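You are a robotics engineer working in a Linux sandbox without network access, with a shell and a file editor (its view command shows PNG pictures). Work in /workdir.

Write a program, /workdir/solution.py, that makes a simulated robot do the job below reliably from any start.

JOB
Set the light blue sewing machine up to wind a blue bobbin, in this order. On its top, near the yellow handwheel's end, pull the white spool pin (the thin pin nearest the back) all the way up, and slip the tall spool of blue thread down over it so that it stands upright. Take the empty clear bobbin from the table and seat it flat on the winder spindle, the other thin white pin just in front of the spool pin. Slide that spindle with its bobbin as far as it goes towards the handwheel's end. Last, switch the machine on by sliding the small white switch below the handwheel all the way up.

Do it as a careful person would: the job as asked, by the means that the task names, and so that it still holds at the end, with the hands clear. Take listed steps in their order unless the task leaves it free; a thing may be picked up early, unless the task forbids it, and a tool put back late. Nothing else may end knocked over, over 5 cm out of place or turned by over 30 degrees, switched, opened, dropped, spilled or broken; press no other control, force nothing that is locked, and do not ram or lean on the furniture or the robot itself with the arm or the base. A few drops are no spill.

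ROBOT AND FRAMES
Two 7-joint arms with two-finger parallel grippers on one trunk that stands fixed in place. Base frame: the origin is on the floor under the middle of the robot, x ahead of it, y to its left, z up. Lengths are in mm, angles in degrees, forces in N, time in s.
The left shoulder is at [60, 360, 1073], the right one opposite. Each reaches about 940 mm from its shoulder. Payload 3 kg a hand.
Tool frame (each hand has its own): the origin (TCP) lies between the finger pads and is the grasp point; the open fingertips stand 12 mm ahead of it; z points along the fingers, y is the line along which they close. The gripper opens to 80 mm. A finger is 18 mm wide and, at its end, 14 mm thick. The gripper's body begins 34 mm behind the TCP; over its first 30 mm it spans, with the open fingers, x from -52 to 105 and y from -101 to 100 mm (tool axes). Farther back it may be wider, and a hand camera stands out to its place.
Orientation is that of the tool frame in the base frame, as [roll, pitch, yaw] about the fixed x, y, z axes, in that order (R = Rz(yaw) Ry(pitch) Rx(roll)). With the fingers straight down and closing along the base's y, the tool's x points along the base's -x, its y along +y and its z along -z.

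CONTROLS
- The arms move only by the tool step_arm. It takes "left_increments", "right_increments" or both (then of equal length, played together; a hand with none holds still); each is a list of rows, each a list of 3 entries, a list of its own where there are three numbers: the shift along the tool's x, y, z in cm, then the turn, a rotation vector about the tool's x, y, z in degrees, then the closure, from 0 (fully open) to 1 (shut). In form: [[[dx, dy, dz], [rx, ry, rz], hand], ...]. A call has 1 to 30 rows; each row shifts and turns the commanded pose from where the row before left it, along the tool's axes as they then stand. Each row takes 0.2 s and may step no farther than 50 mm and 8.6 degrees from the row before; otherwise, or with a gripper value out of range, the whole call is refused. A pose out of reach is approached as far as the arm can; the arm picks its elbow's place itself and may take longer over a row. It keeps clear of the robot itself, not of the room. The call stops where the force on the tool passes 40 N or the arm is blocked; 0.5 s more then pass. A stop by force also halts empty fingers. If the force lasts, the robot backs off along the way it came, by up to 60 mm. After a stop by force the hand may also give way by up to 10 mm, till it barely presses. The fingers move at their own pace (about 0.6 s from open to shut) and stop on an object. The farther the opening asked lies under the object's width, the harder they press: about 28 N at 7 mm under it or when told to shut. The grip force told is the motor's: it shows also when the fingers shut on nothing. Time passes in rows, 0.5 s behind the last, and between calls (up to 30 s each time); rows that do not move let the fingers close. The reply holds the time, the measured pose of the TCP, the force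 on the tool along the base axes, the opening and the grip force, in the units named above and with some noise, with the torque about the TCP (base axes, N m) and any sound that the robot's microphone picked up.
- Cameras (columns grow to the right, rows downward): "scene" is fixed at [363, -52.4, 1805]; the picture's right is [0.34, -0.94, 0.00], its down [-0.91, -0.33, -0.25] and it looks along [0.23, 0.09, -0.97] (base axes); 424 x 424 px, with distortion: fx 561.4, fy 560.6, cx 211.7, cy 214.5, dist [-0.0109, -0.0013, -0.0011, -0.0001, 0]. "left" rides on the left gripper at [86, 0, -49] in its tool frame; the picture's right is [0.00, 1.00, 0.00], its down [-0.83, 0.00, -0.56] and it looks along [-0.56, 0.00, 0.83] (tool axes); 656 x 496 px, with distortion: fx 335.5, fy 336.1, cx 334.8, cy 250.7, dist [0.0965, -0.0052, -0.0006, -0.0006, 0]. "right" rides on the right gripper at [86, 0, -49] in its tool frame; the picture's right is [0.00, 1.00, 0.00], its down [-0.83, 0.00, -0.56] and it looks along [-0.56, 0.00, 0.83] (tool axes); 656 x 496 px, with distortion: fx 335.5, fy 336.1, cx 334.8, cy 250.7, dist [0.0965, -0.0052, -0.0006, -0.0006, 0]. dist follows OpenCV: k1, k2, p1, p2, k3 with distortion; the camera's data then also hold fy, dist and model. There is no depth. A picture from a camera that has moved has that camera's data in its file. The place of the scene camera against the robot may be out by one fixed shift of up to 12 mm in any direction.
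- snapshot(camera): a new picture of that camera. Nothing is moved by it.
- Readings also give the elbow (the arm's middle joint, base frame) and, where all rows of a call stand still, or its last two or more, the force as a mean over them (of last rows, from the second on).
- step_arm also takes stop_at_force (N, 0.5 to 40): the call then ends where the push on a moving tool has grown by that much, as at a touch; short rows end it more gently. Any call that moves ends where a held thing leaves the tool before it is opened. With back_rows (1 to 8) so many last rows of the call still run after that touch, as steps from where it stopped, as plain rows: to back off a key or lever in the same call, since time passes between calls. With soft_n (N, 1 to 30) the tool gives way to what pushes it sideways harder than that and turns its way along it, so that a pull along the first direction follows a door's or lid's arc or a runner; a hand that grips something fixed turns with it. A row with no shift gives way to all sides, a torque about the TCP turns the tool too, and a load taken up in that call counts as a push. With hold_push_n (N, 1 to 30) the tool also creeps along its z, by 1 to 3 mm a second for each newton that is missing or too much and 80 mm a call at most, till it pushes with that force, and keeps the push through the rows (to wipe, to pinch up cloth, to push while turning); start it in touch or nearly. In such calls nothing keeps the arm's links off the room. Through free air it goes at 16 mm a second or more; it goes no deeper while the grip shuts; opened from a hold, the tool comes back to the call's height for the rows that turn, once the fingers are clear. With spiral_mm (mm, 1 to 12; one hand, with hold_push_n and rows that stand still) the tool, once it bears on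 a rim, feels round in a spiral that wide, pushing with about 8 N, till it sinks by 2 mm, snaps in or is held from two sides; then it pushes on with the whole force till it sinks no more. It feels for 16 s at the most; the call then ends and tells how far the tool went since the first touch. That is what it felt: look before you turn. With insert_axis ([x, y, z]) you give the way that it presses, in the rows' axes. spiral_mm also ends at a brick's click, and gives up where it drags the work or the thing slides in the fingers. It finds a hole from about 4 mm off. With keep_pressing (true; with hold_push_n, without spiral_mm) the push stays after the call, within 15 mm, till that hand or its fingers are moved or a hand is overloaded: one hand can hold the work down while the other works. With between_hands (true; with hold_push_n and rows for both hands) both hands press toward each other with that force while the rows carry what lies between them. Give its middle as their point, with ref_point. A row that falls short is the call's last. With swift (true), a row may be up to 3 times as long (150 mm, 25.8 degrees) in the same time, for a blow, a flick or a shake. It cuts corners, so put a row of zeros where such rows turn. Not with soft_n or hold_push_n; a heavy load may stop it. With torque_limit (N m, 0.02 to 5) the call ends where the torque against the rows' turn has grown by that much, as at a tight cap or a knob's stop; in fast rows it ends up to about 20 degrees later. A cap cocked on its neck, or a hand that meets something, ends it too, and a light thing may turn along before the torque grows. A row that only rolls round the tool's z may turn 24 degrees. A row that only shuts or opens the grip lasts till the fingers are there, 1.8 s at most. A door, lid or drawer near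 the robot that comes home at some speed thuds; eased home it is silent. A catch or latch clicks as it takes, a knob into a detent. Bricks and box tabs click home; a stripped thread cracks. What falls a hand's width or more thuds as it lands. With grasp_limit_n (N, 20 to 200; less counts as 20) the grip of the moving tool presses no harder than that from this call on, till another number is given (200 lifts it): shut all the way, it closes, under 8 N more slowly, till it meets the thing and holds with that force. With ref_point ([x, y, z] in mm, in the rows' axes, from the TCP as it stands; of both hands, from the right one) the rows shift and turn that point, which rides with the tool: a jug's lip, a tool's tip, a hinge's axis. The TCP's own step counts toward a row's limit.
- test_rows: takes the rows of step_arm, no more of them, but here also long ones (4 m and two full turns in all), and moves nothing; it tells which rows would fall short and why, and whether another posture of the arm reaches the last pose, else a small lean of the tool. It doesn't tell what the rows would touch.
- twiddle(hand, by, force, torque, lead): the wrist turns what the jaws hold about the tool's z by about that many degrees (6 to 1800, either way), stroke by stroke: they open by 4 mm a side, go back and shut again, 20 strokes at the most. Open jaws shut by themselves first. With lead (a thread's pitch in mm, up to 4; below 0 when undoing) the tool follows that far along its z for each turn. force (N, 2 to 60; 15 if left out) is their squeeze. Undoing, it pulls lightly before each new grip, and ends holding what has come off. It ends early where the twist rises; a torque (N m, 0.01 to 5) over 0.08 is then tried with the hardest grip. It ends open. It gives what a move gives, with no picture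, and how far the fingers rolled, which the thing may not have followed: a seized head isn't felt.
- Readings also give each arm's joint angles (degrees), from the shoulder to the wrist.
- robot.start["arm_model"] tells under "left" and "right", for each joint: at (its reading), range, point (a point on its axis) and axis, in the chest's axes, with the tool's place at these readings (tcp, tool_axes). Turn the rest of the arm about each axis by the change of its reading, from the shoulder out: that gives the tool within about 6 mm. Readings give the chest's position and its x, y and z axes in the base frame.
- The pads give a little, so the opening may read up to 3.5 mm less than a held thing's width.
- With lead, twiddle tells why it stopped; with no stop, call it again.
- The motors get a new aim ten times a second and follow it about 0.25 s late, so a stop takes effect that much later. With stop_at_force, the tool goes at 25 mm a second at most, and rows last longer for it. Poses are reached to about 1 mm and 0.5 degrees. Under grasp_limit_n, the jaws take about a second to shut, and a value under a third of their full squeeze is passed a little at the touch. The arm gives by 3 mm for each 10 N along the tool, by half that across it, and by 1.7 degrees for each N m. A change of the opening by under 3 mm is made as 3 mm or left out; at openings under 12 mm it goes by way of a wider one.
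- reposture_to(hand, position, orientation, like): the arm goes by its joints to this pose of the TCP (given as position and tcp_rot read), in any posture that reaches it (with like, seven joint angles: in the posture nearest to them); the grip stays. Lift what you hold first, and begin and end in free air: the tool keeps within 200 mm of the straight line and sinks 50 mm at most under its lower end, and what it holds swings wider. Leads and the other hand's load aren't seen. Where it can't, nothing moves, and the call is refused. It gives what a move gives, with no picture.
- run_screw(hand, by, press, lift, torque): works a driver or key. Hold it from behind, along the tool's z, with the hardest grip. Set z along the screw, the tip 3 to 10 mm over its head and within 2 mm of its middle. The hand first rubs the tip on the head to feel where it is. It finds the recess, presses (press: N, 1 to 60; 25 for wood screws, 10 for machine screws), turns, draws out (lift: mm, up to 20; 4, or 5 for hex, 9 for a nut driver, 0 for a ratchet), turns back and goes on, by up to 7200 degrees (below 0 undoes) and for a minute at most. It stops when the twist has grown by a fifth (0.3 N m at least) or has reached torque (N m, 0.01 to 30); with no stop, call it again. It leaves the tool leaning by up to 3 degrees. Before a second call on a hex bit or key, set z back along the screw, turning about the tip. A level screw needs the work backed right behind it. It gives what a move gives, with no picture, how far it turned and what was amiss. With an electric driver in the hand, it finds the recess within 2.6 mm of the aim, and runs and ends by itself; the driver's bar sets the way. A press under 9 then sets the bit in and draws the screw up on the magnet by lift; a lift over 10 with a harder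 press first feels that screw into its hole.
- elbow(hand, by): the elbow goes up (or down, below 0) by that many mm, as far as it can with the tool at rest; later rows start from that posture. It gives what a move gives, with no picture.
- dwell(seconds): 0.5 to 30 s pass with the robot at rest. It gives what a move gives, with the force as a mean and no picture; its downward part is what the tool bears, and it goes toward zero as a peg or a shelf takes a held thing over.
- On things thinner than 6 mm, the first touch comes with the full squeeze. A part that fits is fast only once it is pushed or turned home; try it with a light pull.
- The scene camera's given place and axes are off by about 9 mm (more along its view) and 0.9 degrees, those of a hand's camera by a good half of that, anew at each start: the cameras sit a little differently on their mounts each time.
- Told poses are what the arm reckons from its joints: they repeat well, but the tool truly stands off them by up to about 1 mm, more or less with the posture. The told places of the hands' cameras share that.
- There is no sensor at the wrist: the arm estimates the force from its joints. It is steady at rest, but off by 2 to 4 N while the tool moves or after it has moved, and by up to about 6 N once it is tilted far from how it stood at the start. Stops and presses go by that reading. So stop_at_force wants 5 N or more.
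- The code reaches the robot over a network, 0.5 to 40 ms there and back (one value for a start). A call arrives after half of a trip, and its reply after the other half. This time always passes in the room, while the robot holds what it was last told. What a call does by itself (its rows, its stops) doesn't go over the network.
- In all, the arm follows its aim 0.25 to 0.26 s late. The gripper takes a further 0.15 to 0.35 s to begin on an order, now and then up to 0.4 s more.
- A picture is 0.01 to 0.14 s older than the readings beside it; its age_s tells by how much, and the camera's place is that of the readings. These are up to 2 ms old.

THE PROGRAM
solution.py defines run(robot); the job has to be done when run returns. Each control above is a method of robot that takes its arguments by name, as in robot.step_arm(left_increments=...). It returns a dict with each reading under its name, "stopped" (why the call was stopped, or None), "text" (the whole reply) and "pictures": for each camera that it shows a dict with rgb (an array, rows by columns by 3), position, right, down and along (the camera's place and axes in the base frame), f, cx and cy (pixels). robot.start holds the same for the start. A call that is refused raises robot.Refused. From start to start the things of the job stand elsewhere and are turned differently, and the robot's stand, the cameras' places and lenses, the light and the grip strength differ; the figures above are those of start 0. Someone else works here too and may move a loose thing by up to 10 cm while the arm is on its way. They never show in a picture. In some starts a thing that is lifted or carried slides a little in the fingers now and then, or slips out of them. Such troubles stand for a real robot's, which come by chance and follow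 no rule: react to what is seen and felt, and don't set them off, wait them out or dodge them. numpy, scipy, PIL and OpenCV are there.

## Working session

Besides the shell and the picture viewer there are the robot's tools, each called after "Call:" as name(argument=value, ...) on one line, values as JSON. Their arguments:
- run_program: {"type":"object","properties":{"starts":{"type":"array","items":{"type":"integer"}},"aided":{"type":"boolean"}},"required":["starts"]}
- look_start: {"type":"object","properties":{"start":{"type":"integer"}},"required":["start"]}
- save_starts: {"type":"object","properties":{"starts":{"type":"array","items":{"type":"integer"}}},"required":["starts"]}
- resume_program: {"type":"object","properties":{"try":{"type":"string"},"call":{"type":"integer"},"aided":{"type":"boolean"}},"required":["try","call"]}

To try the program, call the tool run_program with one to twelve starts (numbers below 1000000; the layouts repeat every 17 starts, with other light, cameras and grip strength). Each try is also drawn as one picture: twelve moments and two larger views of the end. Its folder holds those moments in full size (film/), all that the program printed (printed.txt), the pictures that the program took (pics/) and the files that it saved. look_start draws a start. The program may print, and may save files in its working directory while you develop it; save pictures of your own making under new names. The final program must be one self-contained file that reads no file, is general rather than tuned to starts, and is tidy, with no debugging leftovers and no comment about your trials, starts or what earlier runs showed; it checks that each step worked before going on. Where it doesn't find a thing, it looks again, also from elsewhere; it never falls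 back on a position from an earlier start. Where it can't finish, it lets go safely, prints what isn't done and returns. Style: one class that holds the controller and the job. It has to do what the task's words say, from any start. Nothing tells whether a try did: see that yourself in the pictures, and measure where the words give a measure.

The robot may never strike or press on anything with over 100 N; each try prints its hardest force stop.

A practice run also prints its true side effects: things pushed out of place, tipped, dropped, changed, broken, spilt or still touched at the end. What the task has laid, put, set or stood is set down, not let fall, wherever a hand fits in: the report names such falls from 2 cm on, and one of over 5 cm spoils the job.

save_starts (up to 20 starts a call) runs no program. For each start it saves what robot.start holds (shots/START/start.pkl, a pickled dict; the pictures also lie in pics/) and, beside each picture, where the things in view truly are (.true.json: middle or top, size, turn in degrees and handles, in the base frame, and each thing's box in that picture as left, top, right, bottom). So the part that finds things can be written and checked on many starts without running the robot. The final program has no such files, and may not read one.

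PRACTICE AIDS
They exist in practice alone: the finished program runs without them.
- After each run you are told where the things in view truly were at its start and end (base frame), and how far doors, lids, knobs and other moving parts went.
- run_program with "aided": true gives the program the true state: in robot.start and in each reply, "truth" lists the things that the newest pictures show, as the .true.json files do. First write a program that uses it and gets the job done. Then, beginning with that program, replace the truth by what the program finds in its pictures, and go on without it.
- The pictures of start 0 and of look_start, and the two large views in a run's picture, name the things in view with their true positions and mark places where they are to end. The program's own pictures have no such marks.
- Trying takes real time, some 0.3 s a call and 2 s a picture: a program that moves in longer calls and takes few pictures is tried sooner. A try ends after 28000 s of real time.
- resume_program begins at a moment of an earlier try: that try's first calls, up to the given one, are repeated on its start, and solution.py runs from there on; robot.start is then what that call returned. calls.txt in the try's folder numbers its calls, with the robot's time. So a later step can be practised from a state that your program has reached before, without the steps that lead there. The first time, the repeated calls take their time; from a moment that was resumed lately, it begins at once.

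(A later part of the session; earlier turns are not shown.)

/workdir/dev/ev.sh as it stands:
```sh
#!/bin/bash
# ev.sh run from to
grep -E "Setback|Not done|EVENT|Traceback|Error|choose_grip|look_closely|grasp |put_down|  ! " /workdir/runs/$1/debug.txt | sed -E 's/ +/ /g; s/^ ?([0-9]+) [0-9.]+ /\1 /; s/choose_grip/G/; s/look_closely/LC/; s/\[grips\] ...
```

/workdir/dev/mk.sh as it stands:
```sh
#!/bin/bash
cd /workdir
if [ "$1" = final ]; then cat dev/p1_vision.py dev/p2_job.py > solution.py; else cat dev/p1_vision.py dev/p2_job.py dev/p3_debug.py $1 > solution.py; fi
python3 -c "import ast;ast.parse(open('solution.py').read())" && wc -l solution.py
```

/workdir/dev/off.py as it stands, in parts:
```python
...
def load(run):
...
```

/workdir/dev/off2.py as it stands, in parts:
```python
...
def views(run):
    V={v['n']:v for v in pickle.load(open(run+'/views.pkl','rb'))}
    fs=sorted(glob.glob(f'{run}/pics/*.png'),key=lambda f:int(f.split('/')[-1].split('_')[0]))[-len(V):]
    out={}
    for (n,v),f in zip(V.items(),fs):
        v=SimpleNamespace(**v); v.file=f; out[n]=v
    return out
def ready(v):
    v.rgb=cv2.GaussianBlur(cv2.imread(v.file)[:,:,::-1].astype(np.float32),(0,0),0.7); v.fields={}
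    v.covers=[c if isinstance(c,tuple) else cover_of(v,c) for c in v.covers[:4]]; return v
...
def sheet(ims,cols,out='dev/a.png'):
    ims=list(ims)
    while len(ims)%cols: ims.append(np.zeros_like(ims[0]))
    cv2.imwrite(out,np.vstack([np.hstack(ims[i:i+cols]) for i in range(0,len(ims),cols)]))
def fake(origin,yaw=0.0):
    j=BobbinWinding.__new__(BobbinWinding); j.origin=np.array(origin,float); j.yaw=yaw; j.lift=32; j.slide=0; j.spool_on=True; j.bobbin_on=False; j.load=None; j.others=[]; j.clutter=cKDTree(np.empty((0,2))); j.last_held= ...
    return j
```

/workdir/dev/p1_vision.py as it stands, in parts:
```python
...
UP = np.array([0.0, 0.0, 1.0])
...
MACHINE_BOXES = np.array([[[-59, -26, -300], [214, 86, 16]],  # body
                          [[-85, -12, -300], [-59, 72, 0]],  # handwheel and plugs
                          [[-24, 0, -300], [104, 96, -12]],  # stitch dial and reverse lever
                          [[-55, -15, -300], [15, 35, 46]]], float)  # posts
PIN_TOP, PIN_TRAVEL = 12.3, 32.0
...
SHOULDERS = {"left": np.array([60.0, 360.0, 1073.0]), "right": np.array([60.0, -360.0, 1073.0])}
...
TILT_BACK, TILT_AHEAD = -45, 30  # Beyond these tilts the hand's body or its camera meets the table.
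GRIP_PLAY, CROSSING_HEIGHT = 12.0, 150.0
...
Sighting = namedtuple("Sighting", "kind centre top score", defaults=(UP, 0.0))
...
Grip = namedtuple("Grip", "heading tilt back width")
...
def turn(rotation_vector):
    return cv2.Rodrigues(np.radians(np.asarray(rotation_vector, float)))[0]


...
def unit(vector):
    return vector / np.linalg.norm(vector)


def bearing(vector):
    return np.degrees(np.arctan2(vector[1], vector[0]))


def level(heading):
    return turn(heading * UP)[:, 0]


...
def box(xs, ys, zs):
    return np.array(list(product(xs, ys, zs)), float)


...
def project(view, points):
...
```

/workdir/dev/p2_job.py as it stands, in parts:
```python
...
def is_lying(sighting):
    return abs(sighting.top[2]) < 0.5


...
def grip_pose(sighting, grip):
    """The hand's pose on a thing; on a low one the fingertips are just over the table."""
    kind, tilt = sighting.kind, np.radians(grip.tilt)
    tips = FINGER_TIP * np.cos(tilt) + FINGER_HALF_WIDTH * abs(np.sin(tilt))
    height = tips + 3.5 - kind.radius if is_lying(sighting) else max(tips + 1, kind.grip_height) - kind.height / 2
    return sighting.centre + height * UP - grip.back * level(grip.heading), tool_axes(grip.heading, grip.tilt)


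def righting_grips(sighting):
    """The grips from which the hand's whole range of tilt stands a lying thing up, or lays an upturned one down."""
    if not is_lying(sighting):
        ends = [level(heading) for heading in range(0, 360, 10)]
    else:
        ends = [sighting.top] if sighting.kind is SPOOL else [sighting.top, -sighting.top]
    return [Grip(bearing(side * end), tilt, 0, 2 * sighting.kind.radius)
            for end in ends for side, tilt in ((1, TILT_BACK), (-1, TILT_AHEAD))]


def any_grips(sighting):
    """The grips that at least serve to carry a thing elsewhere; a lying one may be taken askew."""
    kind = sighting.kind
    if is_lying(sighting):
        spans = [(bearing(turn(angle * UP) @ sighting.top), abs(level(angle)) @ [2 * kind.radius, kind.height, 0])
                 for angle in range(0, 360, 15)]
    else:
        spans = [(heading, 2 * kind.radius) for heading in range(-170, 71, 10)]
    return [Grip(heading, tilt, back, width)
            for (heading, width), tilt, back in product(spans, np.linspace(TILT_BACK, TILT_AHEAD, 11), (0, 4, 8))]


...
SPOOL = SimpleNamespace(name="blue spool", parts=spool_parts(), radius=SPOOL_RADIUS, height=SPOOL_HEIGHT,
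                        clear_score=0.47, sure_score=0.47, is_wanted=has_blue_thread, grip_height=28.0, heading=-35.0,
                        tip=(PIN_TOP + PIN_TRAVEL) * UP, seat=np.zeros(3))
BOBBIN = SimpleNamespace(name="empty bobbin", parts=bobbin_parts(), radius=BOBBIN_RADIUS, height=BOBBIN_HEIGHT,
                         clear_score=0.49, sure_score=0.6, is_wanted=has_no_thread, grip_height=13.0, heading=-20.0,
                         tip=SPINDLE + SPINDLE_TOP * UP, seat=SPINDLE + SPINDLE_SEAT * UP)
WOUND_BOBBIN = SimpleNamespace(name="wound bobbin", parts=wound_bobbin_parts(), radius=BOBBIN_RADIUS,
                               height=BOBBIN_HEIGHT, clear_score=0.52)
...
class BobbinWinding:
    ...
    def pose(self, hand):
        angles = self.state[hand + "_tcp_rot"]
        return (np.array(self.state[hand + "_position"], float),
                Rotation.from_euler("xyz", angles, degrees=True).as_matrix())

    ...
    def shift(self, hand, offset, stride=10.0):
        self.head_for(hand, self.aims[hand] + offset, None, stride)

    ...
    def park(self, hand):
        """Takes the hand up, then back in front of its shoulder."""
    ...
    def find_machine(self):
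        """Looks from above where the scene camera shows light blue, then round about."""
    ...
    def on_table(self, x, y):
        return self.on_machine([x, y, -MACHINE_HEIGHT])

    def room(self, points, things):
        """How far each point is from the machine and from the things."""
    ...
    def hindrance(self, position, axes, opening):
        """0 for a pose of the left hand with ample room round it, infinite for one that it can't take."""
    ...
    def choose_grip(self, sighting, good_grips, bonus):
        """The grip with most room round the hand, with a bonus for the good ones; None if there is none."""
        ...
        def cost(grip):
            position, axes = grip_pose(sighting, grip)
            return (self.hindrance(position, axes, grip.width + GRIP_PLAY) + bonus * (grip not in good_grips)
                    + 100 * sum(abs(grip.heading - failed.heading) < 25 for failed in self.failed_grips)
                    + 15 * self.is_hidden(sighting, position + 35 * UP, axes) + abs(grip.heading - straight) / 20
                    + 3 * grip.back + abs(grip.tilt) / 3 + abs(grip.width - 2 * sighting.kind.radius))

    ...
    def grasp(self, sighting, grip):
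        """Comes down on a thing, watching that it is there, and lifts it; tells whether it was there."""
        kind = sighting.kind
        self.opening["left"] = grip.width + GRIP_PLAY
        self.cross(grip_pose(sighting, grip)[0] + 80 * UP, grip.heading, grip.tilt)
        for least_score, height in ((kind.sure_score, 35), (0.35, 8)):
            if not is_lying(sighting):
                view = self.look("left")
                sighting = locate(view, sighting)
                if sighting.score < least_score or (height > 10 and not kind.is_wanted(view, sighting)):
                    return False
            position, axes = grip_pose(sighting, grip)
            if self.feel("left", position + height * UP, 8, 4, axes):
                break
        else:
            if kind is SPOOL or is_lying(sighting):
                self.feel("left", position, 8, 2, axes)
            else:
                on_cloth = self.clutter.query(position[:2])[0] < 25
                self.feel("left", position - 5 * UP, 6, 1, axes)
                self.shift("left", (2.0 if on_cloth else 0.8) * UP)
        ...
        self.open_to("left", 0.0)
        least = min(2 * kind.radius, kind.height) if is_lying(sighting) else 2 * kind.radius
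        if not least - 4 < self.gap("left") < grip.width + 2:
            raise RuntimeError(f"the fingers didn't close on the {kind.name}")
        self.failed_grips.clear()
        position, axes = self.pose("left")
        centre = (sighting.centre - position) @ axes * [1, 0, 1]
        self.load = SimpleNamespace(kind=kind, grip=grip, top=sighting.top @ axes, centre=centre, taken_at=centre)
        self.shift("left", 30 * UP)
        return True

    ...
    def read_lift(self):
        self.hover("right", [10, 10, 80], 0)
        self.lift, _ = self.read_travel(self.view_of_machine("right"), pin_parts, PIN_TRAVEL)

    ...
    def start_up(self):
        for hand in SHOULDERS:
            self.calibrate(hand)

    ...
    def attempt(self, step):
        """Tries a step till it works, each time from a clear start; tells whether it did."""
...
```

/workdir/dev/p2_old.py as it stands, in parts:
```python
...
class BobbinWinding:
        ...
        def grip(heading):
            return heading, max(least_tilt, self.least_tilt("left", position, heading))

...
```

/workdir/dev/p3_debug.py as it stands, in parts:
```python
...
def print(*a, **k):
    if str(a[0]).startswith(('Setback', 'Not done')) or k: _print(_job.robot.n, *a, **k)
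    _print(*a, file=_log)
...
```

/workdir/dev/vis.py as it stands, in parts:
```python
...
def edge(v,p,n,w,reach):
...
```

View /workdir/runs/026_start32/film.png

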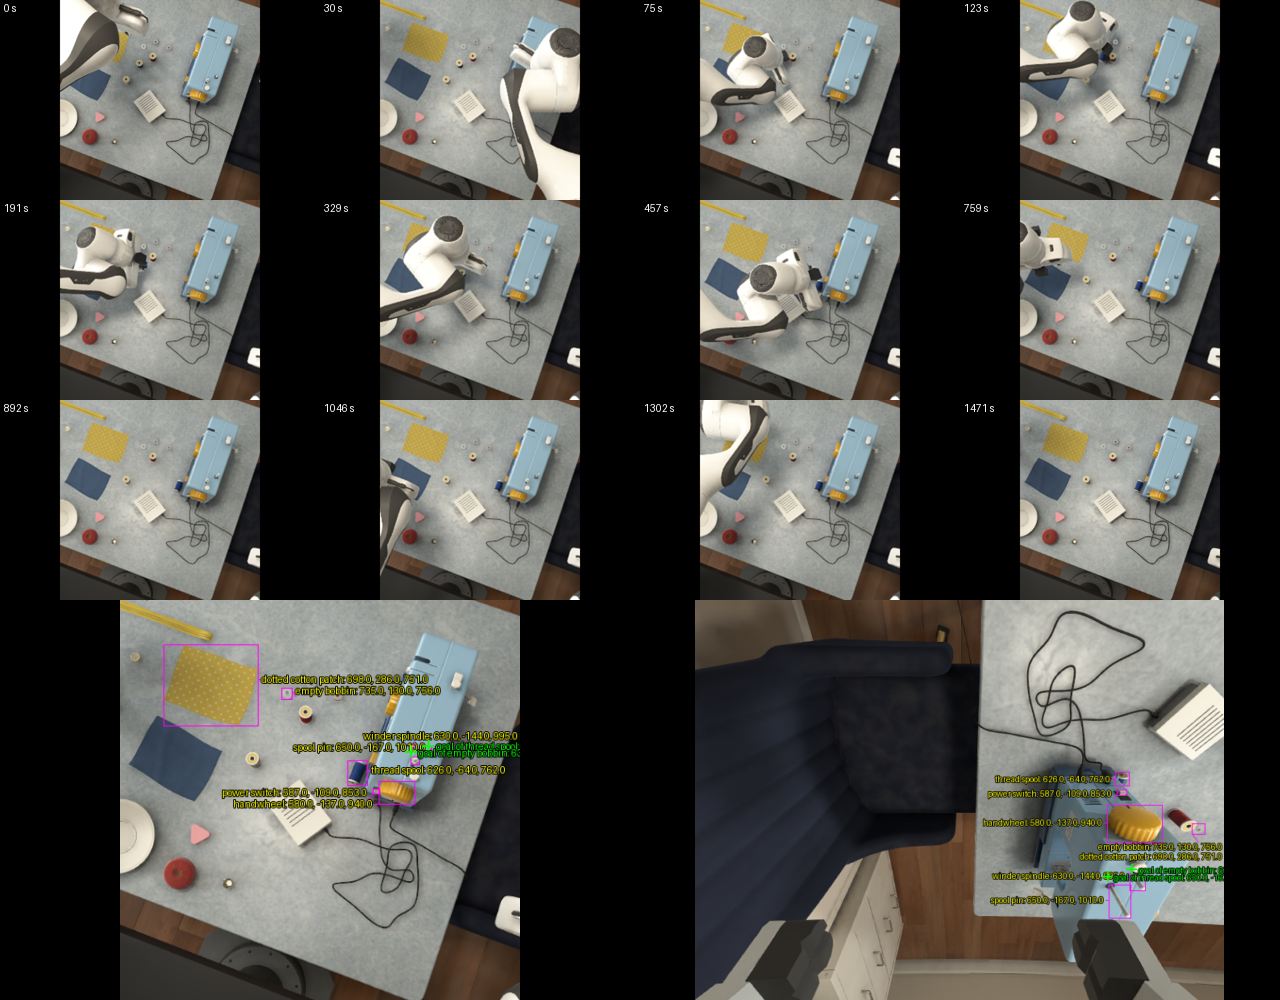

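```bash
cd /workdir; python3 - <<'E'
import json,glob
seen={}
for f in glob.glob('shots/0/pics/*.true.json')+glob.glob('shots/0/*.true.json'):
    d=json.load(open(f))
    for t in (d if isinstance(d,list) else d.get('things',d)):
        if isinstance(t,dict): seen[t.get('name')]=t
for n,t in seen.items():
    if any(k in n for k in ('dial','lever','machine','wheel','plug','pedal','foot')): print({k:v for k,v in t.items() if k not in('box',)})
E
cat dev/off2.py | head -40; cat dev/show.py | head -30; grep -E "look_closely|cross " runs/026_start32/debug.txt | sed -n 30,40p | cut -c1-120
```

```text
{'name': 'handwheel', 'centre': [580.0, -87.0, 940.0], 'handles': [[578.0, -87.0, 940.0]], 'moves': 'turns', 'axis': [-1.0, 0.0, 0.0], 'pivot': [583.0, -87.0, 940.0], 'now': -0.0, 'shut_open': [0.0, 360.0]}
{'name': 'stitch dial', 'centre': [726.0, -30.0, 947.0], 'handles': [[726.0, -29.0, 947.0]], 'moves': 'turns', 'axis': [0.0, -1.0, 0.0], 'pivot': [726.0, -35.0, 947.0], 'now': 40.0, 'shut_open': [0.0, 280.0]}
{'name': 'sewing machine', 'centre': [727.0, -87.0, 875.0], 'size': [272.0, 109.0, 251.0], 'yaw': -180.0, 'tilt': 0, 'foot_top_z': [750.0, 1001.0]}
{'name': 'power plug', 'centre': [580.0, -107.0, 802.0], 'size': [10.0, 10.0, 20.0], 'yaw': -90.0, 'tilt': 90, 'foot_top_z': [797.0, 807.0]}
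{'name': 'pedal plug', 'centre': [582.0, -65.0, 809.0], 'size': [10.0, 25.0, 16.0], 'yaw': -90.0, 'tilt': 90, 'foot_top_z': [797.0, 822.0]}
{'name': 'reverse lever', 'centre': [645.0, -37.0, 851.0], 'handles': [[645.0, -33.0, 855.0]], 'moves': 'slides', 'axis': [0.0, 0.0, -1.0], 'now': -0.0, 'shut_open': [0.0, 12.0]}
{'name': 'tension dial', 'centre': [783.0, -46.0, 954.0], 'handles': [[783.0, -34.0, 954.0]], 'moves': 'turns', 'axis': [-1.0, 0.0, 0.0], 'pivot': [783.0, -46.0, 954.0], 'now': 80.0, 'shut_open': [0.0, 160.0]}
{'name': 'presser foot lever', 'centre': [799.0, -159.0, 885.0], 'handles': [[799.0, -165.0, 880.0]], 'moves': 'turns', 'axis': [-1.0, 0.0, 0.0], 'pivot': [799.0, -133.0, 900.0], 'now': -0.0, 'shut_open': [0.0, 55.0]}
exec(open('dev/p1_vision.py').read()+open('dev/p2_job.py').read())
import pickle, glob, time
np.set_printoptions(precision=2,suppress=True,linewidth=200)
def views(run):
    V={v['n']:v for v in pickle.load(open(run+'/views.pkl','rb'))}
    fs=sorted(glob.glob(f'{run}/pics/*.png'),key=lambda f:int(f.split('/')[-1].split('_')[0]))[-len(V):]
    out={}
    for (n,v),f in zip(V.items(),fs):
        v=SimpleNamespace(**v); v.file=f; out[n]=v
    return out
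def ready(v):
    v.rgb=cv2.GaussianBlur(cv2.imread(v.file)[:,:,::-1].astype(np.float32),(0,0),0.7); v.fields={}
    v.covers=[c if isinstance(c,tuple) else cover_of(v,c) for c in v.covers[:4]]; return v
def draw(v,parts,c=None,k=3,S=320,txt=''):
    L=outlines(v,parts); P=np.vstack([l.pixels for l in L]) if L else np.zeros((1,2))
    if c is None: c=P.mean(0)
    im=cv2.warpAffine(np.clip(v.rgb[:,:,::-1],0,255).astype(np.uint8),np.array([[k,0,S/2-k*c[0]],[0,k,S/2-k*c[1]]]),(S,S),flags=cv2.INTER_CUBIC)
    for x,y in np.round((P-c)*k+S/2).astype(int): cv2.circle(im,(int(x),int(y)),0,(0,0,255),-1)
    cv2.putText(im,txt,(3,12),0,0.4,(0,0,255),1)
    return im
def sheet(ims,cols,out='dev/a.png'):
    ims=list(ims)
    while len(ims)%cols: ims.append(np.zeros_like(ims[0]))
    cv2.imwrite(out,np.vstack([np.hstack(ims[i:i+cols]) for i in range(0,len(ims),cols)]))
def fake(origin,yaw=0.0):
    j=BobbinWinding.__new__(BobbinWinding); j.origin=np.array(origin,float); j.yaw=yaw; j.lift=32; j.slide=0; j.spool_on=True; j.bobbin_on=False; j.load=None; j.others=[]; j.clutter=cKDTree(np.empty((0,2))); j.last_held={}; j.failed_grips=[]
    return j
# show.py run cols size k  n[,cx,cy] ...   (marks drawn unless n starts with 'r')
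import sys,pickle,cv2,numpy as np,glob
run=sys.argv[1]; cols=int(sys.argv[2]); S=int(sys.argv[3]); k=float(sys.argv[4]); ims=[]
def one(run,a):
    V={v['n']:v for v in pickle.load(open(run+'/views.pkl','rb'))}
    raw=a[0]=='r'; p=a.lstrip('r').split(','); n=int(p[0]); v=V[n]
    f=sorted(glob.glob(f'{run}/pics/*.png'),key=lambda f:int(f.split('/')[-1].split('_')[0]))[-len(V):][list(V).index(n)]; im=cv2.imread(f)
    P=np.vstack(v['marks']) if v['marks'] else np.array([[328.,248]])
    c=np.array(p[1:3],float) if len(p)>1 else (P.min(0)+P.max(0))/2
    im=cv2.warpAffine(im,np.array([[k,0,S/2-k*c[0]],[0,k,S/2-k*c[1]]]),(S,S),flags=cv2.INTER_CUBIC)
    if not raw:
        for x,y in np.round((P-c)*k+S/2).astype(int): cv2.circle(im,(int(x),int(y)),0,(0,0,255),-1)
    cv2.putText(im,run.split('/')[-1]+' '+str(n)+' '+f.split('/')[-1],(3,12),0,0.4,(0,0,255),1); return im
for a in sys.argv[5:]:
    if a.startswith('runs/'): run=a
    else: ims.append(one(run,a))
while len(ims)%cols: ims.append(np.zeros_like(ims[0]))
cv2.imwrite('dev/a.png',np.vstack([np.hstack(ims[i:i+cols]) for i in range(0,len(ims),cols)]))
210  367.9 cross [622.71 123.13 939.48] 0 0 -> None  
215  385.1 cross [603.53 -35.64 852.43] -50 30 -> None  
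217  386.1 look_closely b(623,-59,762 L-1 0.54) -> b(624,-62,762 L178 0.66)  
219  390.7 cross [573.9   90.5  939.48] 0 0 -> None  
224  408.6 cross [603.6  -39.52 852.4 ] -50 30 -> None  
226  409.6 look_closely b(623,-62,762 L-2 0.65) -> b(624,-62,762 L178 0.66)  
229  416.9 cross [622.51  53.13 939.48] 0 0 -> None  
235  437.0 cross [604.3  -40.01 852.37] -50 30 -> None  
237  438.0 look_closely b(624,-63,762 L-2 0.72) -> b(624,-62,762 L178 0.65)  
239  442.7 cross [462.51  53.58 939.48] 0 0 -> None  
244  460.7 cross [602.34 -39.41 852.39] -50 30 -> None  
```

```bash
cd /workdir; cat > dev/t25.py <<'E'
exec(open('dev/off2.py').read())
V=views('runs/026_start32')
O=np.array([650,-167,986.])
ims=[]
for n in (212,217,158,231):
    if n not in V: print('no',n); continue
    v=ready(V[n]); im=np.clip(v.rgb[:,:,::-1],0,255).astype(np.uint8).copy()
    for (lo,hi),c in zip(MACHINE_BOXES,[(0,0,255),(0,255,0),(255,0,255),(0,255,255)]):
        lo=np.maximum(lo,[-999,-999,-236])
        C=box(*np.c_[lo,hi])
        for i in range(8):
            for j in range(i):
                if (C[i]!=C[j]).sum()==1:
                    P=np.linspace(C[i],C[j],40)+O
                    P=P[((P-v.eye)@v.axes)[:,2]>30]
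                    for p in project(v,P): cv2.circle(im,tuple(np.round(p).astype(int).tolist()),0,c,-1)
    ims.append(im)
sheet(ims,2)
E
python3 dev/t25.py
```

```text
(no output)
```

View /workdir/dev/a.png

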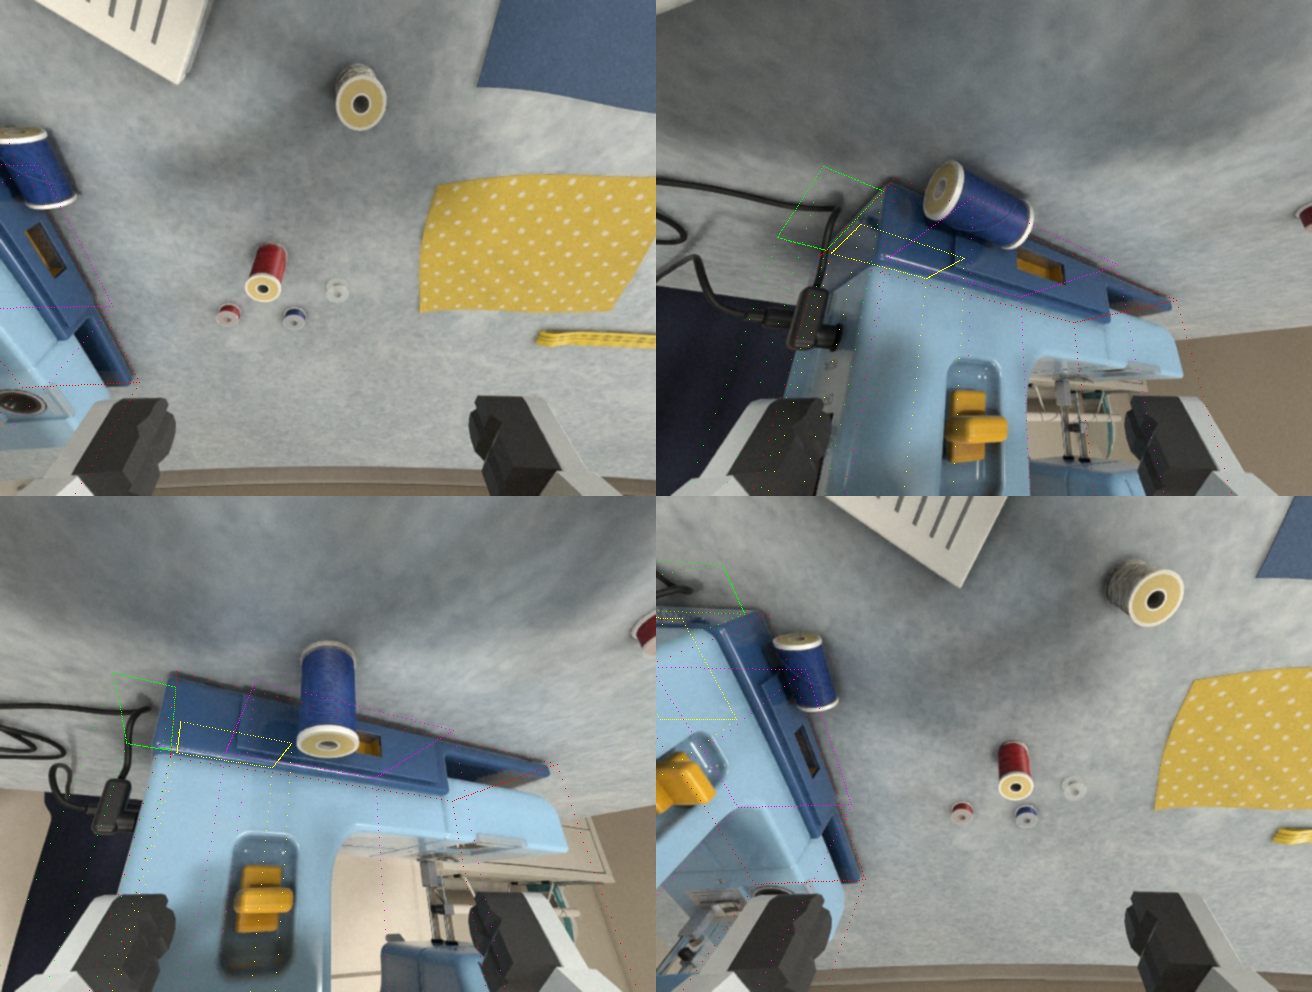

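```bash
cd /workdir; cat > dev/t26.py <<'E'
exec(open('dev/off2.py').read())
O=np.array([650,-167,986.])
V=views('runs/026_start32')
def best(P,k):
    out=[]
    for n,v in V.items():
        d=O+P-v.eye
        if d@v.axes[:,2]<40: continue
        vv=SimpleNamespace(**vars(v)); uv=project(vv,O+P)
        if 40<uv[0]<616 and 40<uv[1]<400 and v.eye[1]-O[1]>P[1]-12 and v.eye[2]>700:
            out.append((abs(unit(d)[1])+np.linalg.norm(d)/600,n))
    return [n for _,n in sorted(out)[:k]]
ims=[]
for P,ext in ((np.array([76,88,-39.]),28),(np.array([-5.5,84,-131.]),14)):
    for n in best(P,3):
        v=ready(V[n]); c=project(v,O+P); k=3; S=330
        im=cv2.warpAffine(np.clip(v.rgb[:,:,::-1],0,255).astype(np.uint8),np.array([[k,0,S/2-k*c[0]],[0,k,S/2-k*c[1]]]),(S,S),flags=cv2.INTER_CUBIC)
        for y,col in ((86,(0,0,255)),(91,(0,255,0)),(96,(255,0,255))):
            a=np.linspace(0,2*np.pi,60)
            Q=np.c_[P[0]+ext*np.cos(a),np.full(60,y),P[2]+(ext if ext>20 else 4)*np.sin(a)]
            for p in (project(v,O+Q)-c)*k+S/2: cv2.circle(im,tuple(np.round(p).astype(int).tolist()),1,col,-1)
        cv2.putText(im,'%d %s'%(n,np.round(v.eye-O)),(3,12),0,0.4,(0,0,255),1); ims.append(im)
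sheet(ims,3)
E
python3 dev/t26.py
```

```text
(no output)
```

View /workdir/dev/a.png

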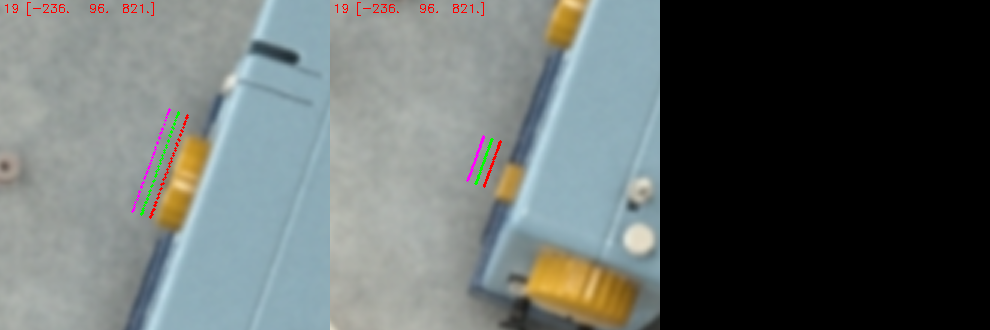

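```bash
cd /workdir; cp dev/p1_vision.py dev/p1_026.py; cp dev/p2_job.py dev/p2_026.py; cat dev/t23.py; python3 - <<'E'
p1=open('dev/p1_vision.py').read(); p2=open('dev/p2_job.py').read()
def rep(s,a,b):
    assert s.count(a)==1,(a,s.count(a)); return s.replace(a,b)
p1=rep(p1,'''                          [[-24, 0, -300], [104, 96, -12]],  # stitch dial and reverse lever
''','''                          [[-22, 0, -300], [12, 91, -110]],  # reverse lever
                          [[48, 0, -140], [104, 96, -10]],  # stitch dial
''')
p2=rep(p2,'''def righting_grips(sighting):''','''def way_back(grip):
    """The way out of a grip, per mm of height: the farther behind the thing's middle, the more aslant."""
    return UP - grip.back / 50 * level(grip.heading)


def righting_grips(sighting):''')
p2=rep(p2,'''    """The grips that at least serve to carry a thing elsewhere; a lying one may be taken askew."""
    kind = sighting.kind
    if is_lying(sighting):
        spans = [(bearing(turn(angle * UP) @ sighting.top), abs(level(angle)) @ [2 * kind.radius, kind.height, 0])
                 for angle in range(0, 360, 15)]
    else:
        spans = [(heading, 2 * kind.radius) for heading in range(-170, 71, 10)]
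    return [Grip(heading, tilt, back, width)
            for (heading, width), tilt, back in product(spans, np.linspace(TILT_BACK, TILT_AHEAD, 11), (0, 4, 8))]
''','''    """The grips that at least serve to carry a thing elsewhere; a lying one may be taken askew or by its edge."""
    kind, grips = sighting.kind, []
    for angle, tilt in product(range(0, 360, 15), np.linspace(TILT_BACK, TILT_AHEAD, 11)):
        heading, width, backs = bearing(level(angle)), 2 * kind.radius, (0, 4, 8)
        if is_lying(sighting):
            heading, lean = bearing(turn(angle * UP) @ sighting.top), abs(level(angle))
            width, length = lean @ [2 * kind.radius, kind.height, 0], lean @ [kind.height, 2 * kind.radius, 0]
            if width < 2 * kind.radius + 1 or length < 2 * kind.radius + 7:
                backs += (8 + 0.2 * length, 8 + 0.38 * length)
        grips += [Grip(heading, tilt, back, width) for back in backs]
    return grips
''')
p2=rep(p2,'''            return (self.hindrance(position, axes, grip.width + GRIP_PLAY) + bonus * (grip not in good_grips)
''','''            hindrance = self.hindrance(position, axes, grip.width + GRIP_PLAY)
            if hindrance == np.inf:
                return np.inf
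            return (max(hindrance, self.hindrance(position + 30 * way_back(grip), axes, grip.width + GRIP_PLAY))
                    + bonus * (grip not in good_grips)
''')
p2=rep(p2,"grip_pose(sighting, grip)[0] + 80 * UP, grip.heading","grip_pose(sighting, grip)[0] + 80 * way_back(grip), grip.heading")
p2=rep(p2,'position + height * UP, 8, 4, axes','position + height * way_back(grip), 8, 4, axes')
p2=rep(p2,'''        self.shift("left", 30 * UP)
        return True''','''        self.shift("left", 30 * way_back(grip))
        return True''')
open('dev/p1_vision.py','w').write(p1); open('dev/p2_job.py','w').write(p2)
E
```

```text
exec(open('dev/off2.py').read())
import sys
rng=np.random.default_rng(1); res=[]
t0=time.time()
for k in range(150):
    o=np.array([rng.choice([650,700]),rng.choice([-117,-167,-217]),986.]); j=fake(o)
    T=lambda kind,x,y: Sighting(kind,j.on_table(x,y)+kind.height/2*UP)
    j.others=[T(SPOOL,-75,307),T(SPOOL,50,242),T(WOUND_BOBBIN,120,257),T(WOUND_BOBBIN,115,197),T(BOBBIN,105,317)]
    kind=SPOOL
    while True:
        x,y=np.array([-15,240])+rng.normal(0,100,2); s=Sighting(kind,j.on_table(x,y)+kind.radius*UP,level(rng.uniform(0,360)))
        pts=s.centre+np.outer([-0.3,0,0.3],s.top*kind.height)
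        if y>90 and j.room(pts,j.others).min()>kind.radius: break
    g=j.choose_grip(s,righting_grips(s),40)
    res.append(g is not None)
    if g is None: print(o[:2],np.round([x,y]),'r',round(np.linalg.norm((s.centre-SHOULDERS['left'])[:2])),'axis',round(bearing(s.top)%180))
print(np.mean(res),(time.time()-t0)/150)
```

```bash
cd /workdir; python3 - <<'E'
p2=open('dev/p2_job.py').read()
def rep(s,a,b):
    assert s.count(a)==1,(a,s.count(a)); return s.replace(a,b)
p2=rep(p2,'''        heading, width, backs = bearing(level(angle)), 2 * kind.radius, (0, 4, 8)
        if is_lying(sighting):
            heading, lean = bearing(turn(angle * UP) @ sighting.top), abs(level(angle))
            width, length = lean @ [2 * kind.radius, kind.height, 0], lean @ [kind.height, 2 * kind.radius, 0]
            if width < 2 * kind.radius + 1 or length < 2 * kind.radius + 7:
                backs += (8 + 0.2 * length, 8 + 0.38 * length)
''','''        heading, width, backs = bearing(level(angle)), 2 * kind.radius, [0, 4, 8]
        if is_lying(sighting):
            heading, shares = bearing(turn(angle * UP) @ sighting.top), abs(level(angle)[:2])
            width = shares @ [2 * kind.radius, kind.height]
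            if shares.max() > 0.95:
                length = (kind.height, 2 * kind.radius)[shares.argmax()]
                backs += [8 + 0.2 * length, 8 + 0.38 * length]
''')
open('dev/p2_job.py','w').write(p2)
E
cat > dev/t27.py <<'E'
exec(open('dev/off2.py').read())
import sys
from multiprocessing import Pool
def one(k):
    rng=np.random.default_rng(k); kind=SPOOL if sys.argv[1]=='s' else BOBBIN; wall=sys.argv[2]=='w'; lying=sys.argv[3]=='l'
    o=np.array([650 if rng.random()<0.8 else 700,rng.choice([-117,-167,-217]),986.]); j=fake(o)
    T=lambda kind,x,y: Sighting(kind,j.on_table(x,y)+kind.height/2*UP)
    j.others=[T(SPOOL,-75,307),T(SPOOL,50,242),T(WOUND_BOBBIN,120,257),T(WOUND_BOBBIN,115,197)]+([T(BOBBIN,105,317)] if kind is SPOOL else [])
    home=np.array([-15,267]) if kind is SPOOL else np.array([105,317])
    while True:
        x,y=home+rng.normal(0,80,2); a=rng.uniform(0,360)
        if wall:
            x=rng.uniform(-70,160); a=rng.normal(0,15); y=85+rng.uniform(0,10)+(kind.radius*abs(level(a)[0])+kind.height/2*abs(level(a)[1]) if lying else kind.radius)
        s=Sighting(kind,j.on_table(x,y)+kind.radius*UP,level(a)) if lying else T(kind,x,y)
        pts=s.centre+np.outer([-0.3,0,0.3],s.top*kind.height)
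        if wall or y>98 and j.room(pts,j.others).min()>kind.radius: break
    t=time.process_time()
    g=j.choose_grip(s,righting_grips(s) if lying else [],40)
    return g, '%s %s r%d a%d'%(o[:2].astype(int),np.round([x,y]).astype(int),np.linalg.norm((s.centre-SHOULDERS['left'])[:2]),bearing(s.top)%180), time.process_time()-t
R=Pool(4).map(one,range(int(sys.argv[4])))
print(sys.argv[1:],np.mean([g is not None for g,_,_ in R]).round(2),'cpu',np.mean([t for *_,t in R]).round(1),'backs',np.bincount([int(g.back//4) for g,_,_ in R if g]))
print('  ',' | '.join([t for g,t,_ in R if g is None][:10]))
E
nproc; for a in "s w l 60" "s f l 150" "s w u 40" "s f u 100" "b f l 100" "b f u 100" "b w l 40"; do OMP_NUM_THREADS=1 python3 dev/t27.py $a; done
```

```text
2
['s', 'w', 'l', '60'] 0.5 cpu 0.2 backs [ 1  3  3 10 13]
   [ 650 -167] [140 112] r839 a19 | [ 650 -117] [ 98 100] r783 a175 | [ 650 -117] [ 30 109] r720 a149 | [ 700 -117] [ 18 101] r757 a171 | [ 650 -217] [131 107] r860 a0 | [ 650 -117] [ 20 107] r713 a165 | [ 700 -217] [141 110] r909 a6 | [ 650 -217] [143 102] r873 a8 | [ 700 -217] [148 107] r917 a27 | [ 700 -167] [ 56 105] r813 a0
['s', 'f', 'l', '150'] 0.98 cpu 0.5 backs [146   0   0   0   1]
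   [ 650 -217] [198 187] r878 a171 | [ 650 -167] [197 138] r878 a114 | [ 700 -217] [146 172] r884 a86
['s', 'w', 'u', '40'] 0.18 cpu 0.1 backs [0 0 7]
   [ 650 -167] [140 105] r842 a0 | [ 650 -217] [ 27 102] r778 a0 | [ 650 -117] [98 99] r784 a0 | [ 650 -117] [ 30 100] r725 a0 | [ 700 -217] [ 17 100] r811 a0 | [ 700 -117] [18 98] r759 a0 | [ 650 -167] [ 6 99] r733 a0 | [ 650 -217] [131 106] r861 a0 | [ 650 -117] [ 20 102] r716 a0 | [ 700 -217] [141 107] r911 a0
['s', 'f', 'u', '100'] 0.98 cpu 0.4 backs [98]
   [ 650 -217] [198 187] r878 a0 | [ 650 -167] [197 138] r878 a0
['b', 'f', 'l', '100'] 0.91 cpu 0.4 backs [88  0  2  1]
   [ 700 -217] [238 370] r902 a38 | [ 650 -117] [311 356] r909 a174 | [ 650 -217] [259 316] r888 a67 | [ 650 -217] [318 237] r969 a171 | [ 700 -167] [152 182] r863 a77 | [ 650 -167] [317 188] r968 a114 | [ 650 -117] [309 328] r911 a99 | [ 700 -167] [194 239] r881 a147 | [ 650 -117] [274 327] r877 a147
['b', 'f', 'u', '100'] 0.9 cpu 0.3 backs [88  0  2]
   [ 700 -217] [238 370] r902 a0 | [ 700 -167] [205 320] r869 a0 | [ 650 -117] [311 356] r909 a0 | [ 650 -217] [259 316] r888 a0 | [ 650 -217] [318 237] r969 a0 | [ 700 -167] [152 182] r863 a0 | [ 650 -167] [317 188] r968 a0 | [ 650 -117] [309 328] r911 a0 | [ 700 -167] [194 239] r881 a0 | [ 650 -117] [274 327] r877 a0
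['b', 'w', 'l', '40'] 0.28 cpu 0.2 backs [ 0  0  1 10]
   [ 650 -167] [140 104] r843 a19 | [ 650 -217] [ 27 100] r780 a171 | [ 650 -117] [98 96] r786 a175 | [ 650 -117] [30 98] r726 a149 | [ 700 -217] [17 98] r812 a170 | [ 700 -117] [18 96] r760 a171 | [ 650 -167] [ 6 97] r734 a9 | [ 650 -217] [131 103] r862 a0 | [ 650 -117] [ 20 100] r717 a165 | [ 700 -217] [141 105] r912 a6
```

```bash
cd /workdir; cat > dev/x5.py <<'E'

def _main(job):
    job.last_held[SPOOL.name] = job.pose('left')[0]
    job.start_up(); job.find_machine(); job.read_lift(); job.park('right')
    job.attempt(job.mount_spool)
E
dev/mk.sh dev/x5.py
```

```text
1427 solution.py
```

Call:
resume_program(try="026_start32", call=203)

```text
start 32: the program ran to its end; ended at 699 s after 172 calls; force stops 0; side effects: power switch was not taken as far as it goes; picture: runs/027_start32/film.png
truly, at the start (base frame, mm): spool pin middle [650.0, -167.0, 978.0], slid to -0.0 (shut 0.0, open 32.0); thread spool middle [655.0, 115.0, 772.0], turned 156.0 degrees; spool pin seat top [650.0, -167.0, 986.0], turned 180.0 degrees; empty bobbin middle [735.0, 130.0, 756.0], turned 89.0 degrees; winder spindle seat top [630.0, -144.0, 990.0], turned 180.0 degrees; power switch middle [587.0, -109.0, 853.0], slid to -0.0 (shut 0.0, open 10.0); winder spindle middle [630.0, -144.0, 995.0], turned to -0.0 degrees (shut 0.0, open 360.0); stitch dial middle [726.0, -81.0, 947.0], turned to 40.0 degrees (shut 0.0, open 280.0); tension dial middle [783.0, -96.0, 954.0], turned to 80.0 degrees (shut 0.0, open 160.0); handwheel middle [580.0, -137.0, 940.0], turned to -0.0 degrees (shut 0.0, open 360.0); reverse lever middle [644.0, -87.0, 851.0], slid to -0.0 (shut 0.0, open 12.0); thread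 spool middle [575.0, 140.0, 772.0], turned 180.0 degrees; thread spool middle [700.0, 75.0, 772.0], turned 180.0 degrees; sewing machine middle [727.0, -137.0, 875.0], turned 180.0 degrees; presser foot lever middle [799.0, -209.0, 885.0], turned to -0.0 degrees (shut 0.0, open 55.0); pedal tread middle [509.0, 17.0, 772.0], turned to -0.0 degrees (shut 0.0, open 7.0)
truly, at the end (base frame, mm): spool pin middle [650.0, -167.0, 1010.0], slid to 32.0 (shut 0.0, open 32.0); thread spool middle [649.0, -166.0, 1008.0], turned -147.0 degrees; spool pin seat top [650.0, -167.0, 986.0], turned 180.0 degrees; empty bobbin middle [735.0, 130.0, 756.0], turned 89.0 degrees; winder spindle seat top [630.0, -144.0, 990.0], turned 180.0 degrees; power switch middle [587.0, -109.0, 853.0], slid to -0.0 (shut 0.0, open 10.0); winder spindle middle [630.0, -144.0, 995.0], turned to -0.0 degrees (shut 0.0, open 360.0); handwheel middle [580.0, -137.0, 940.0], turned to 0.0 degrees (shut 0.0, open 360.0); stitch dial middle [726.0, -81.0, 947.0], turned to 40.0 degrees (shut 0.0, open 280.0); sewing machine middle [727.0, -137.0, 875.0], turned 180.0 degrees; presser foot lever middle [799.0, -209.0, 885.0], turned to -0.0 degrees (shut 0.0, open 55.0); presser foot middle [800.0, -162.0, 843.0], slid to -0.0 (shut 0.0, open 8.0); pedal plug middle [582.0, -115.0, 809.0], turned -90.0 degrees; power plug middle [580.0, -157.0, 802.0], turned -90.0 degrees; pedal cord middle [466.0, -178.0, 753.0]; pedal tread middle [509.0, 17.0, 772.0], turned to -0.0 degrees (shut 0.0, open 7.0)
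truly, parts that move: spool pin slides from 0 (shut) to 32 (open) mm: -0 at the start, -0 to 32 on the way, 32 at the end; power switch slides from 0 (shut) to 10 (open) mm: -0 at the start, -0 to -0 on the way, -0 at the end; winder spindle turns from 0 (shut) to 360 (open) degrees: -0 at the start, -0 to -0 on the way, -0 at the end; stitch dial turns from 0 (shut) to 280 (open) degrees: 40 at the start, 40 to 40 on the way, 40 at the end; tension dial turns from 0 (shut) to 160 (open) degrees: 80 at the start, 80 to 80 on the way, 80 at the end; handwheel turns from 0 (shut) to 360 (open) degrees: -0 at the start, -0 to -0 on the way, 0 at the end; reverse lever slides from 0 (shut) to 12 (open) mm: -0 at the start, -0 to -0 on the way, -0 at the end; presser foot lever turns from 0 (shut) to 55 (open) degrees: -0 at the start, -0 to -0 on the way, -0 at the end
74 Setback: the hand met something on its way to the blue spool
```

```bash
cd /workdir; dev/ev.sh 027_start32 1 40; grep -E "feel|open_to" runs/027_start32/debug.txt | sed -E 's/ +/ /g' | cut -c1-150 | sed -n 1,24p
```

```text
42 LC b(623,-63,763 L-2 0.61) -> b(624,-62,762 L178 0.55) |42 G b(624,-62,762 L178 0.55) 40 -> (h-92 t30 b18 w44) |58 put_down 30.00 -> None |68 LC b(608,36,762 L150 0.83) -> b(609,37,762 L150 0.88) |68 G b(609,37,762 L150 0.88) 100 -> (h-30 t30 b0 w26) | ! grasp b(609,37,762 L150 0.88) (h-30 t30 b0 w26) the hand met something on its way to sp|Setback: the hand met something on its way to sp|88 LC b(608,37,762 L150 0.80) -> b(609,36,762 L151 0.87) |88 G b(609,36,762 L151 0.87) 40 -> (h-119 t0 b0 w44) |104 put_down 0.00 -> None |114 LC b(618,53,762 L150 0.80) -> b(619,53,762 L150 0.82) |114 G b(619,53,762 L150 0.82) 100 -> (h-30 t30 b0 w26) |130 put_down -45 -> None |139 LC b(641,117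,772 0.83) -> b(642,117,771 0.84) |139 G b(642,117,771 0.84) 200 -> (h-30 t10 b0 w26) |
 40 420.6 feel left [610.62 -36.04 852.51] 10 5 h-65/t30.0 -> False | at [611.1, -36.0, 852.5] F [-2.5, 0.3, 2.7] gap 80.0 
 45 427.6 feel left [625.7 -15.47 847.43] 10 5 h-92/t30.0 -> False | at [624.3, -15.1, 847.1] F [-1.6, -2.0, 1.6] gap 56.1 
 46 430.5 feel left [625.1 -31.55 802.43] 8 4 h-92/t30.0 -> False | at [624.9, -32.0, 802.9] F [-2.4, 0.8, 1.5] gap 56.1 
 47 432.7 feel left [624.74 -41.2 775.43] 8 4 h-92/t30.0 -> False | at [625.0, -40.4, 775.8] F [-0.7, 0.5, 1.0] gap 56.1 
 48 434.2 feel left [624.64 -44.06 767.43] 8 2 h-92/t30.0 -> False | at [624.8, -44.0, 767.0] F [0.0, -1.0, 1.8] gap 56.1 
 49 435.8 open_to left 0.00 -> None | at [624.6, -44.1, 766.8] F [0.0, -1.0, 1.7] gap 43.1 
 54 446.0 feel left [619.36 53.2 842.33] 10 5 h-120/t30.0 -> False | at [619.4, 52.5, 842.6] F [-1.2, -1.0, 1.3] gap 43.1 
 55 449.4 feel left [619.36 53.2 773.33] 8 5 -> False | at [620.2, 52.9, 773.1] F [-1.6, 0.3, 1.8] gap 43.1 
 56 451.4 feel left [619.36 53.2 761.33] 6 1.50 -> True | at [619.7, 52.8, 767.1] F [0.2, 0.2, 0.8] gap 43.1 stopped in row 8 
 57 452.3 open_to left 53.10 -> None | at [620.0, 53.0, 767.1] F [-0.2, -1.0, 1.4] gap 53.3 
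 66 480.8 feel left [596.05 44.74 852.42] 10 5 h-35/t15.0 -> False | at [596.0, 44.4, 852.2] F [-2.8, 1.1, 2.7] gap 80.0 
 71 487.8 feel left [608.63 36.51 847.68] 10 5 h-30/t30.0 -> False | at [608.7, 36.8, 847.5] F [-2.3, -0.5, 1.4] gap 37.8 
 72 490.7 feel left [608.63 36.51 802.68] 8 4 h-30/t30.0 -> False | at [607.6, 37.1, 802.6] F [-2.4, 1.0, 0.7] gap 37.8 
 73 492.6 feel left [608.63 36.51 775.68] 8 4 h-30/t30.0 -> False | at [608.6, 36.0, 776.2] F [-2.4, 1.8, 1.9] gap 37.8 
 74 494.2 feel left [608.63 36.51 767.68] 8 2 h-30/t30.0 -> True | at [608.1, 35.9, 774.4] F [-3.1, 0.4, 4.1] gap 37.8 stopped in row 5 
 86 529.2 feel left [595.93 45.18 852.39] 10 5 h-35/t15.0 -> False | at [596.0, 45.1, 852.5] F [-2.3, -0.7, 2.0] gap 79.7 
 91 538.7 feel left [608.99 36.45 844.68] 10 5 h-119/t0.0 -> False | at [609.8, 36.3, 844.5] F [-2.5, 1.5, 1.1] gap 55.8 
 92 541.6 feel left [608.99 36.45 799.68] 8 4 h-119/t0.0 -> False | at [608.4, 36.3, 800.8] F [-1.9, 1.3, 1.7] gap 55.8 
 93 543.8 feel left [608.99 36.45 772.68] 8 4 h-119/t0.0 -> False | at [609.2, 36.4, 772.1] F [-2.7, 1.1, 1.3] gap 55.8 
 94 545.1 feel left [608.99 36.45 764.68] 8 2 h-119/t0.0 -> False | at [609.3, 37.0, 764.7] F [-1.3, -0.2, 1.1] gap 55.8 
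 95 546.7 open_to left 0.00 -> None | at [609.3, 37.0, 764.7] F [-1.8, -0.4, 1.3] gap 43.7 
100 555.5 feel left [619.87 53.21 840.05] 10 5 h-120/t0.0 -> False | at [619.2, 52.1, 839.1] F [-0.1, -0.5, 1.8] gap 43.7 
101 558.8 feel left [619.87 53.21 771.05] 8 5 -> False | at [620.0, 54.1, 771.0] F [-1.7, 1.8, 1.4] gap 43.7 
102 560.8 feel left [619.87 53.21 759.05] 6 1.50 -> True | at [619.7, 52.8, 764.5] F [-1.7, 1.6, 1.8] gap 43.7 stopped in row 8 
```

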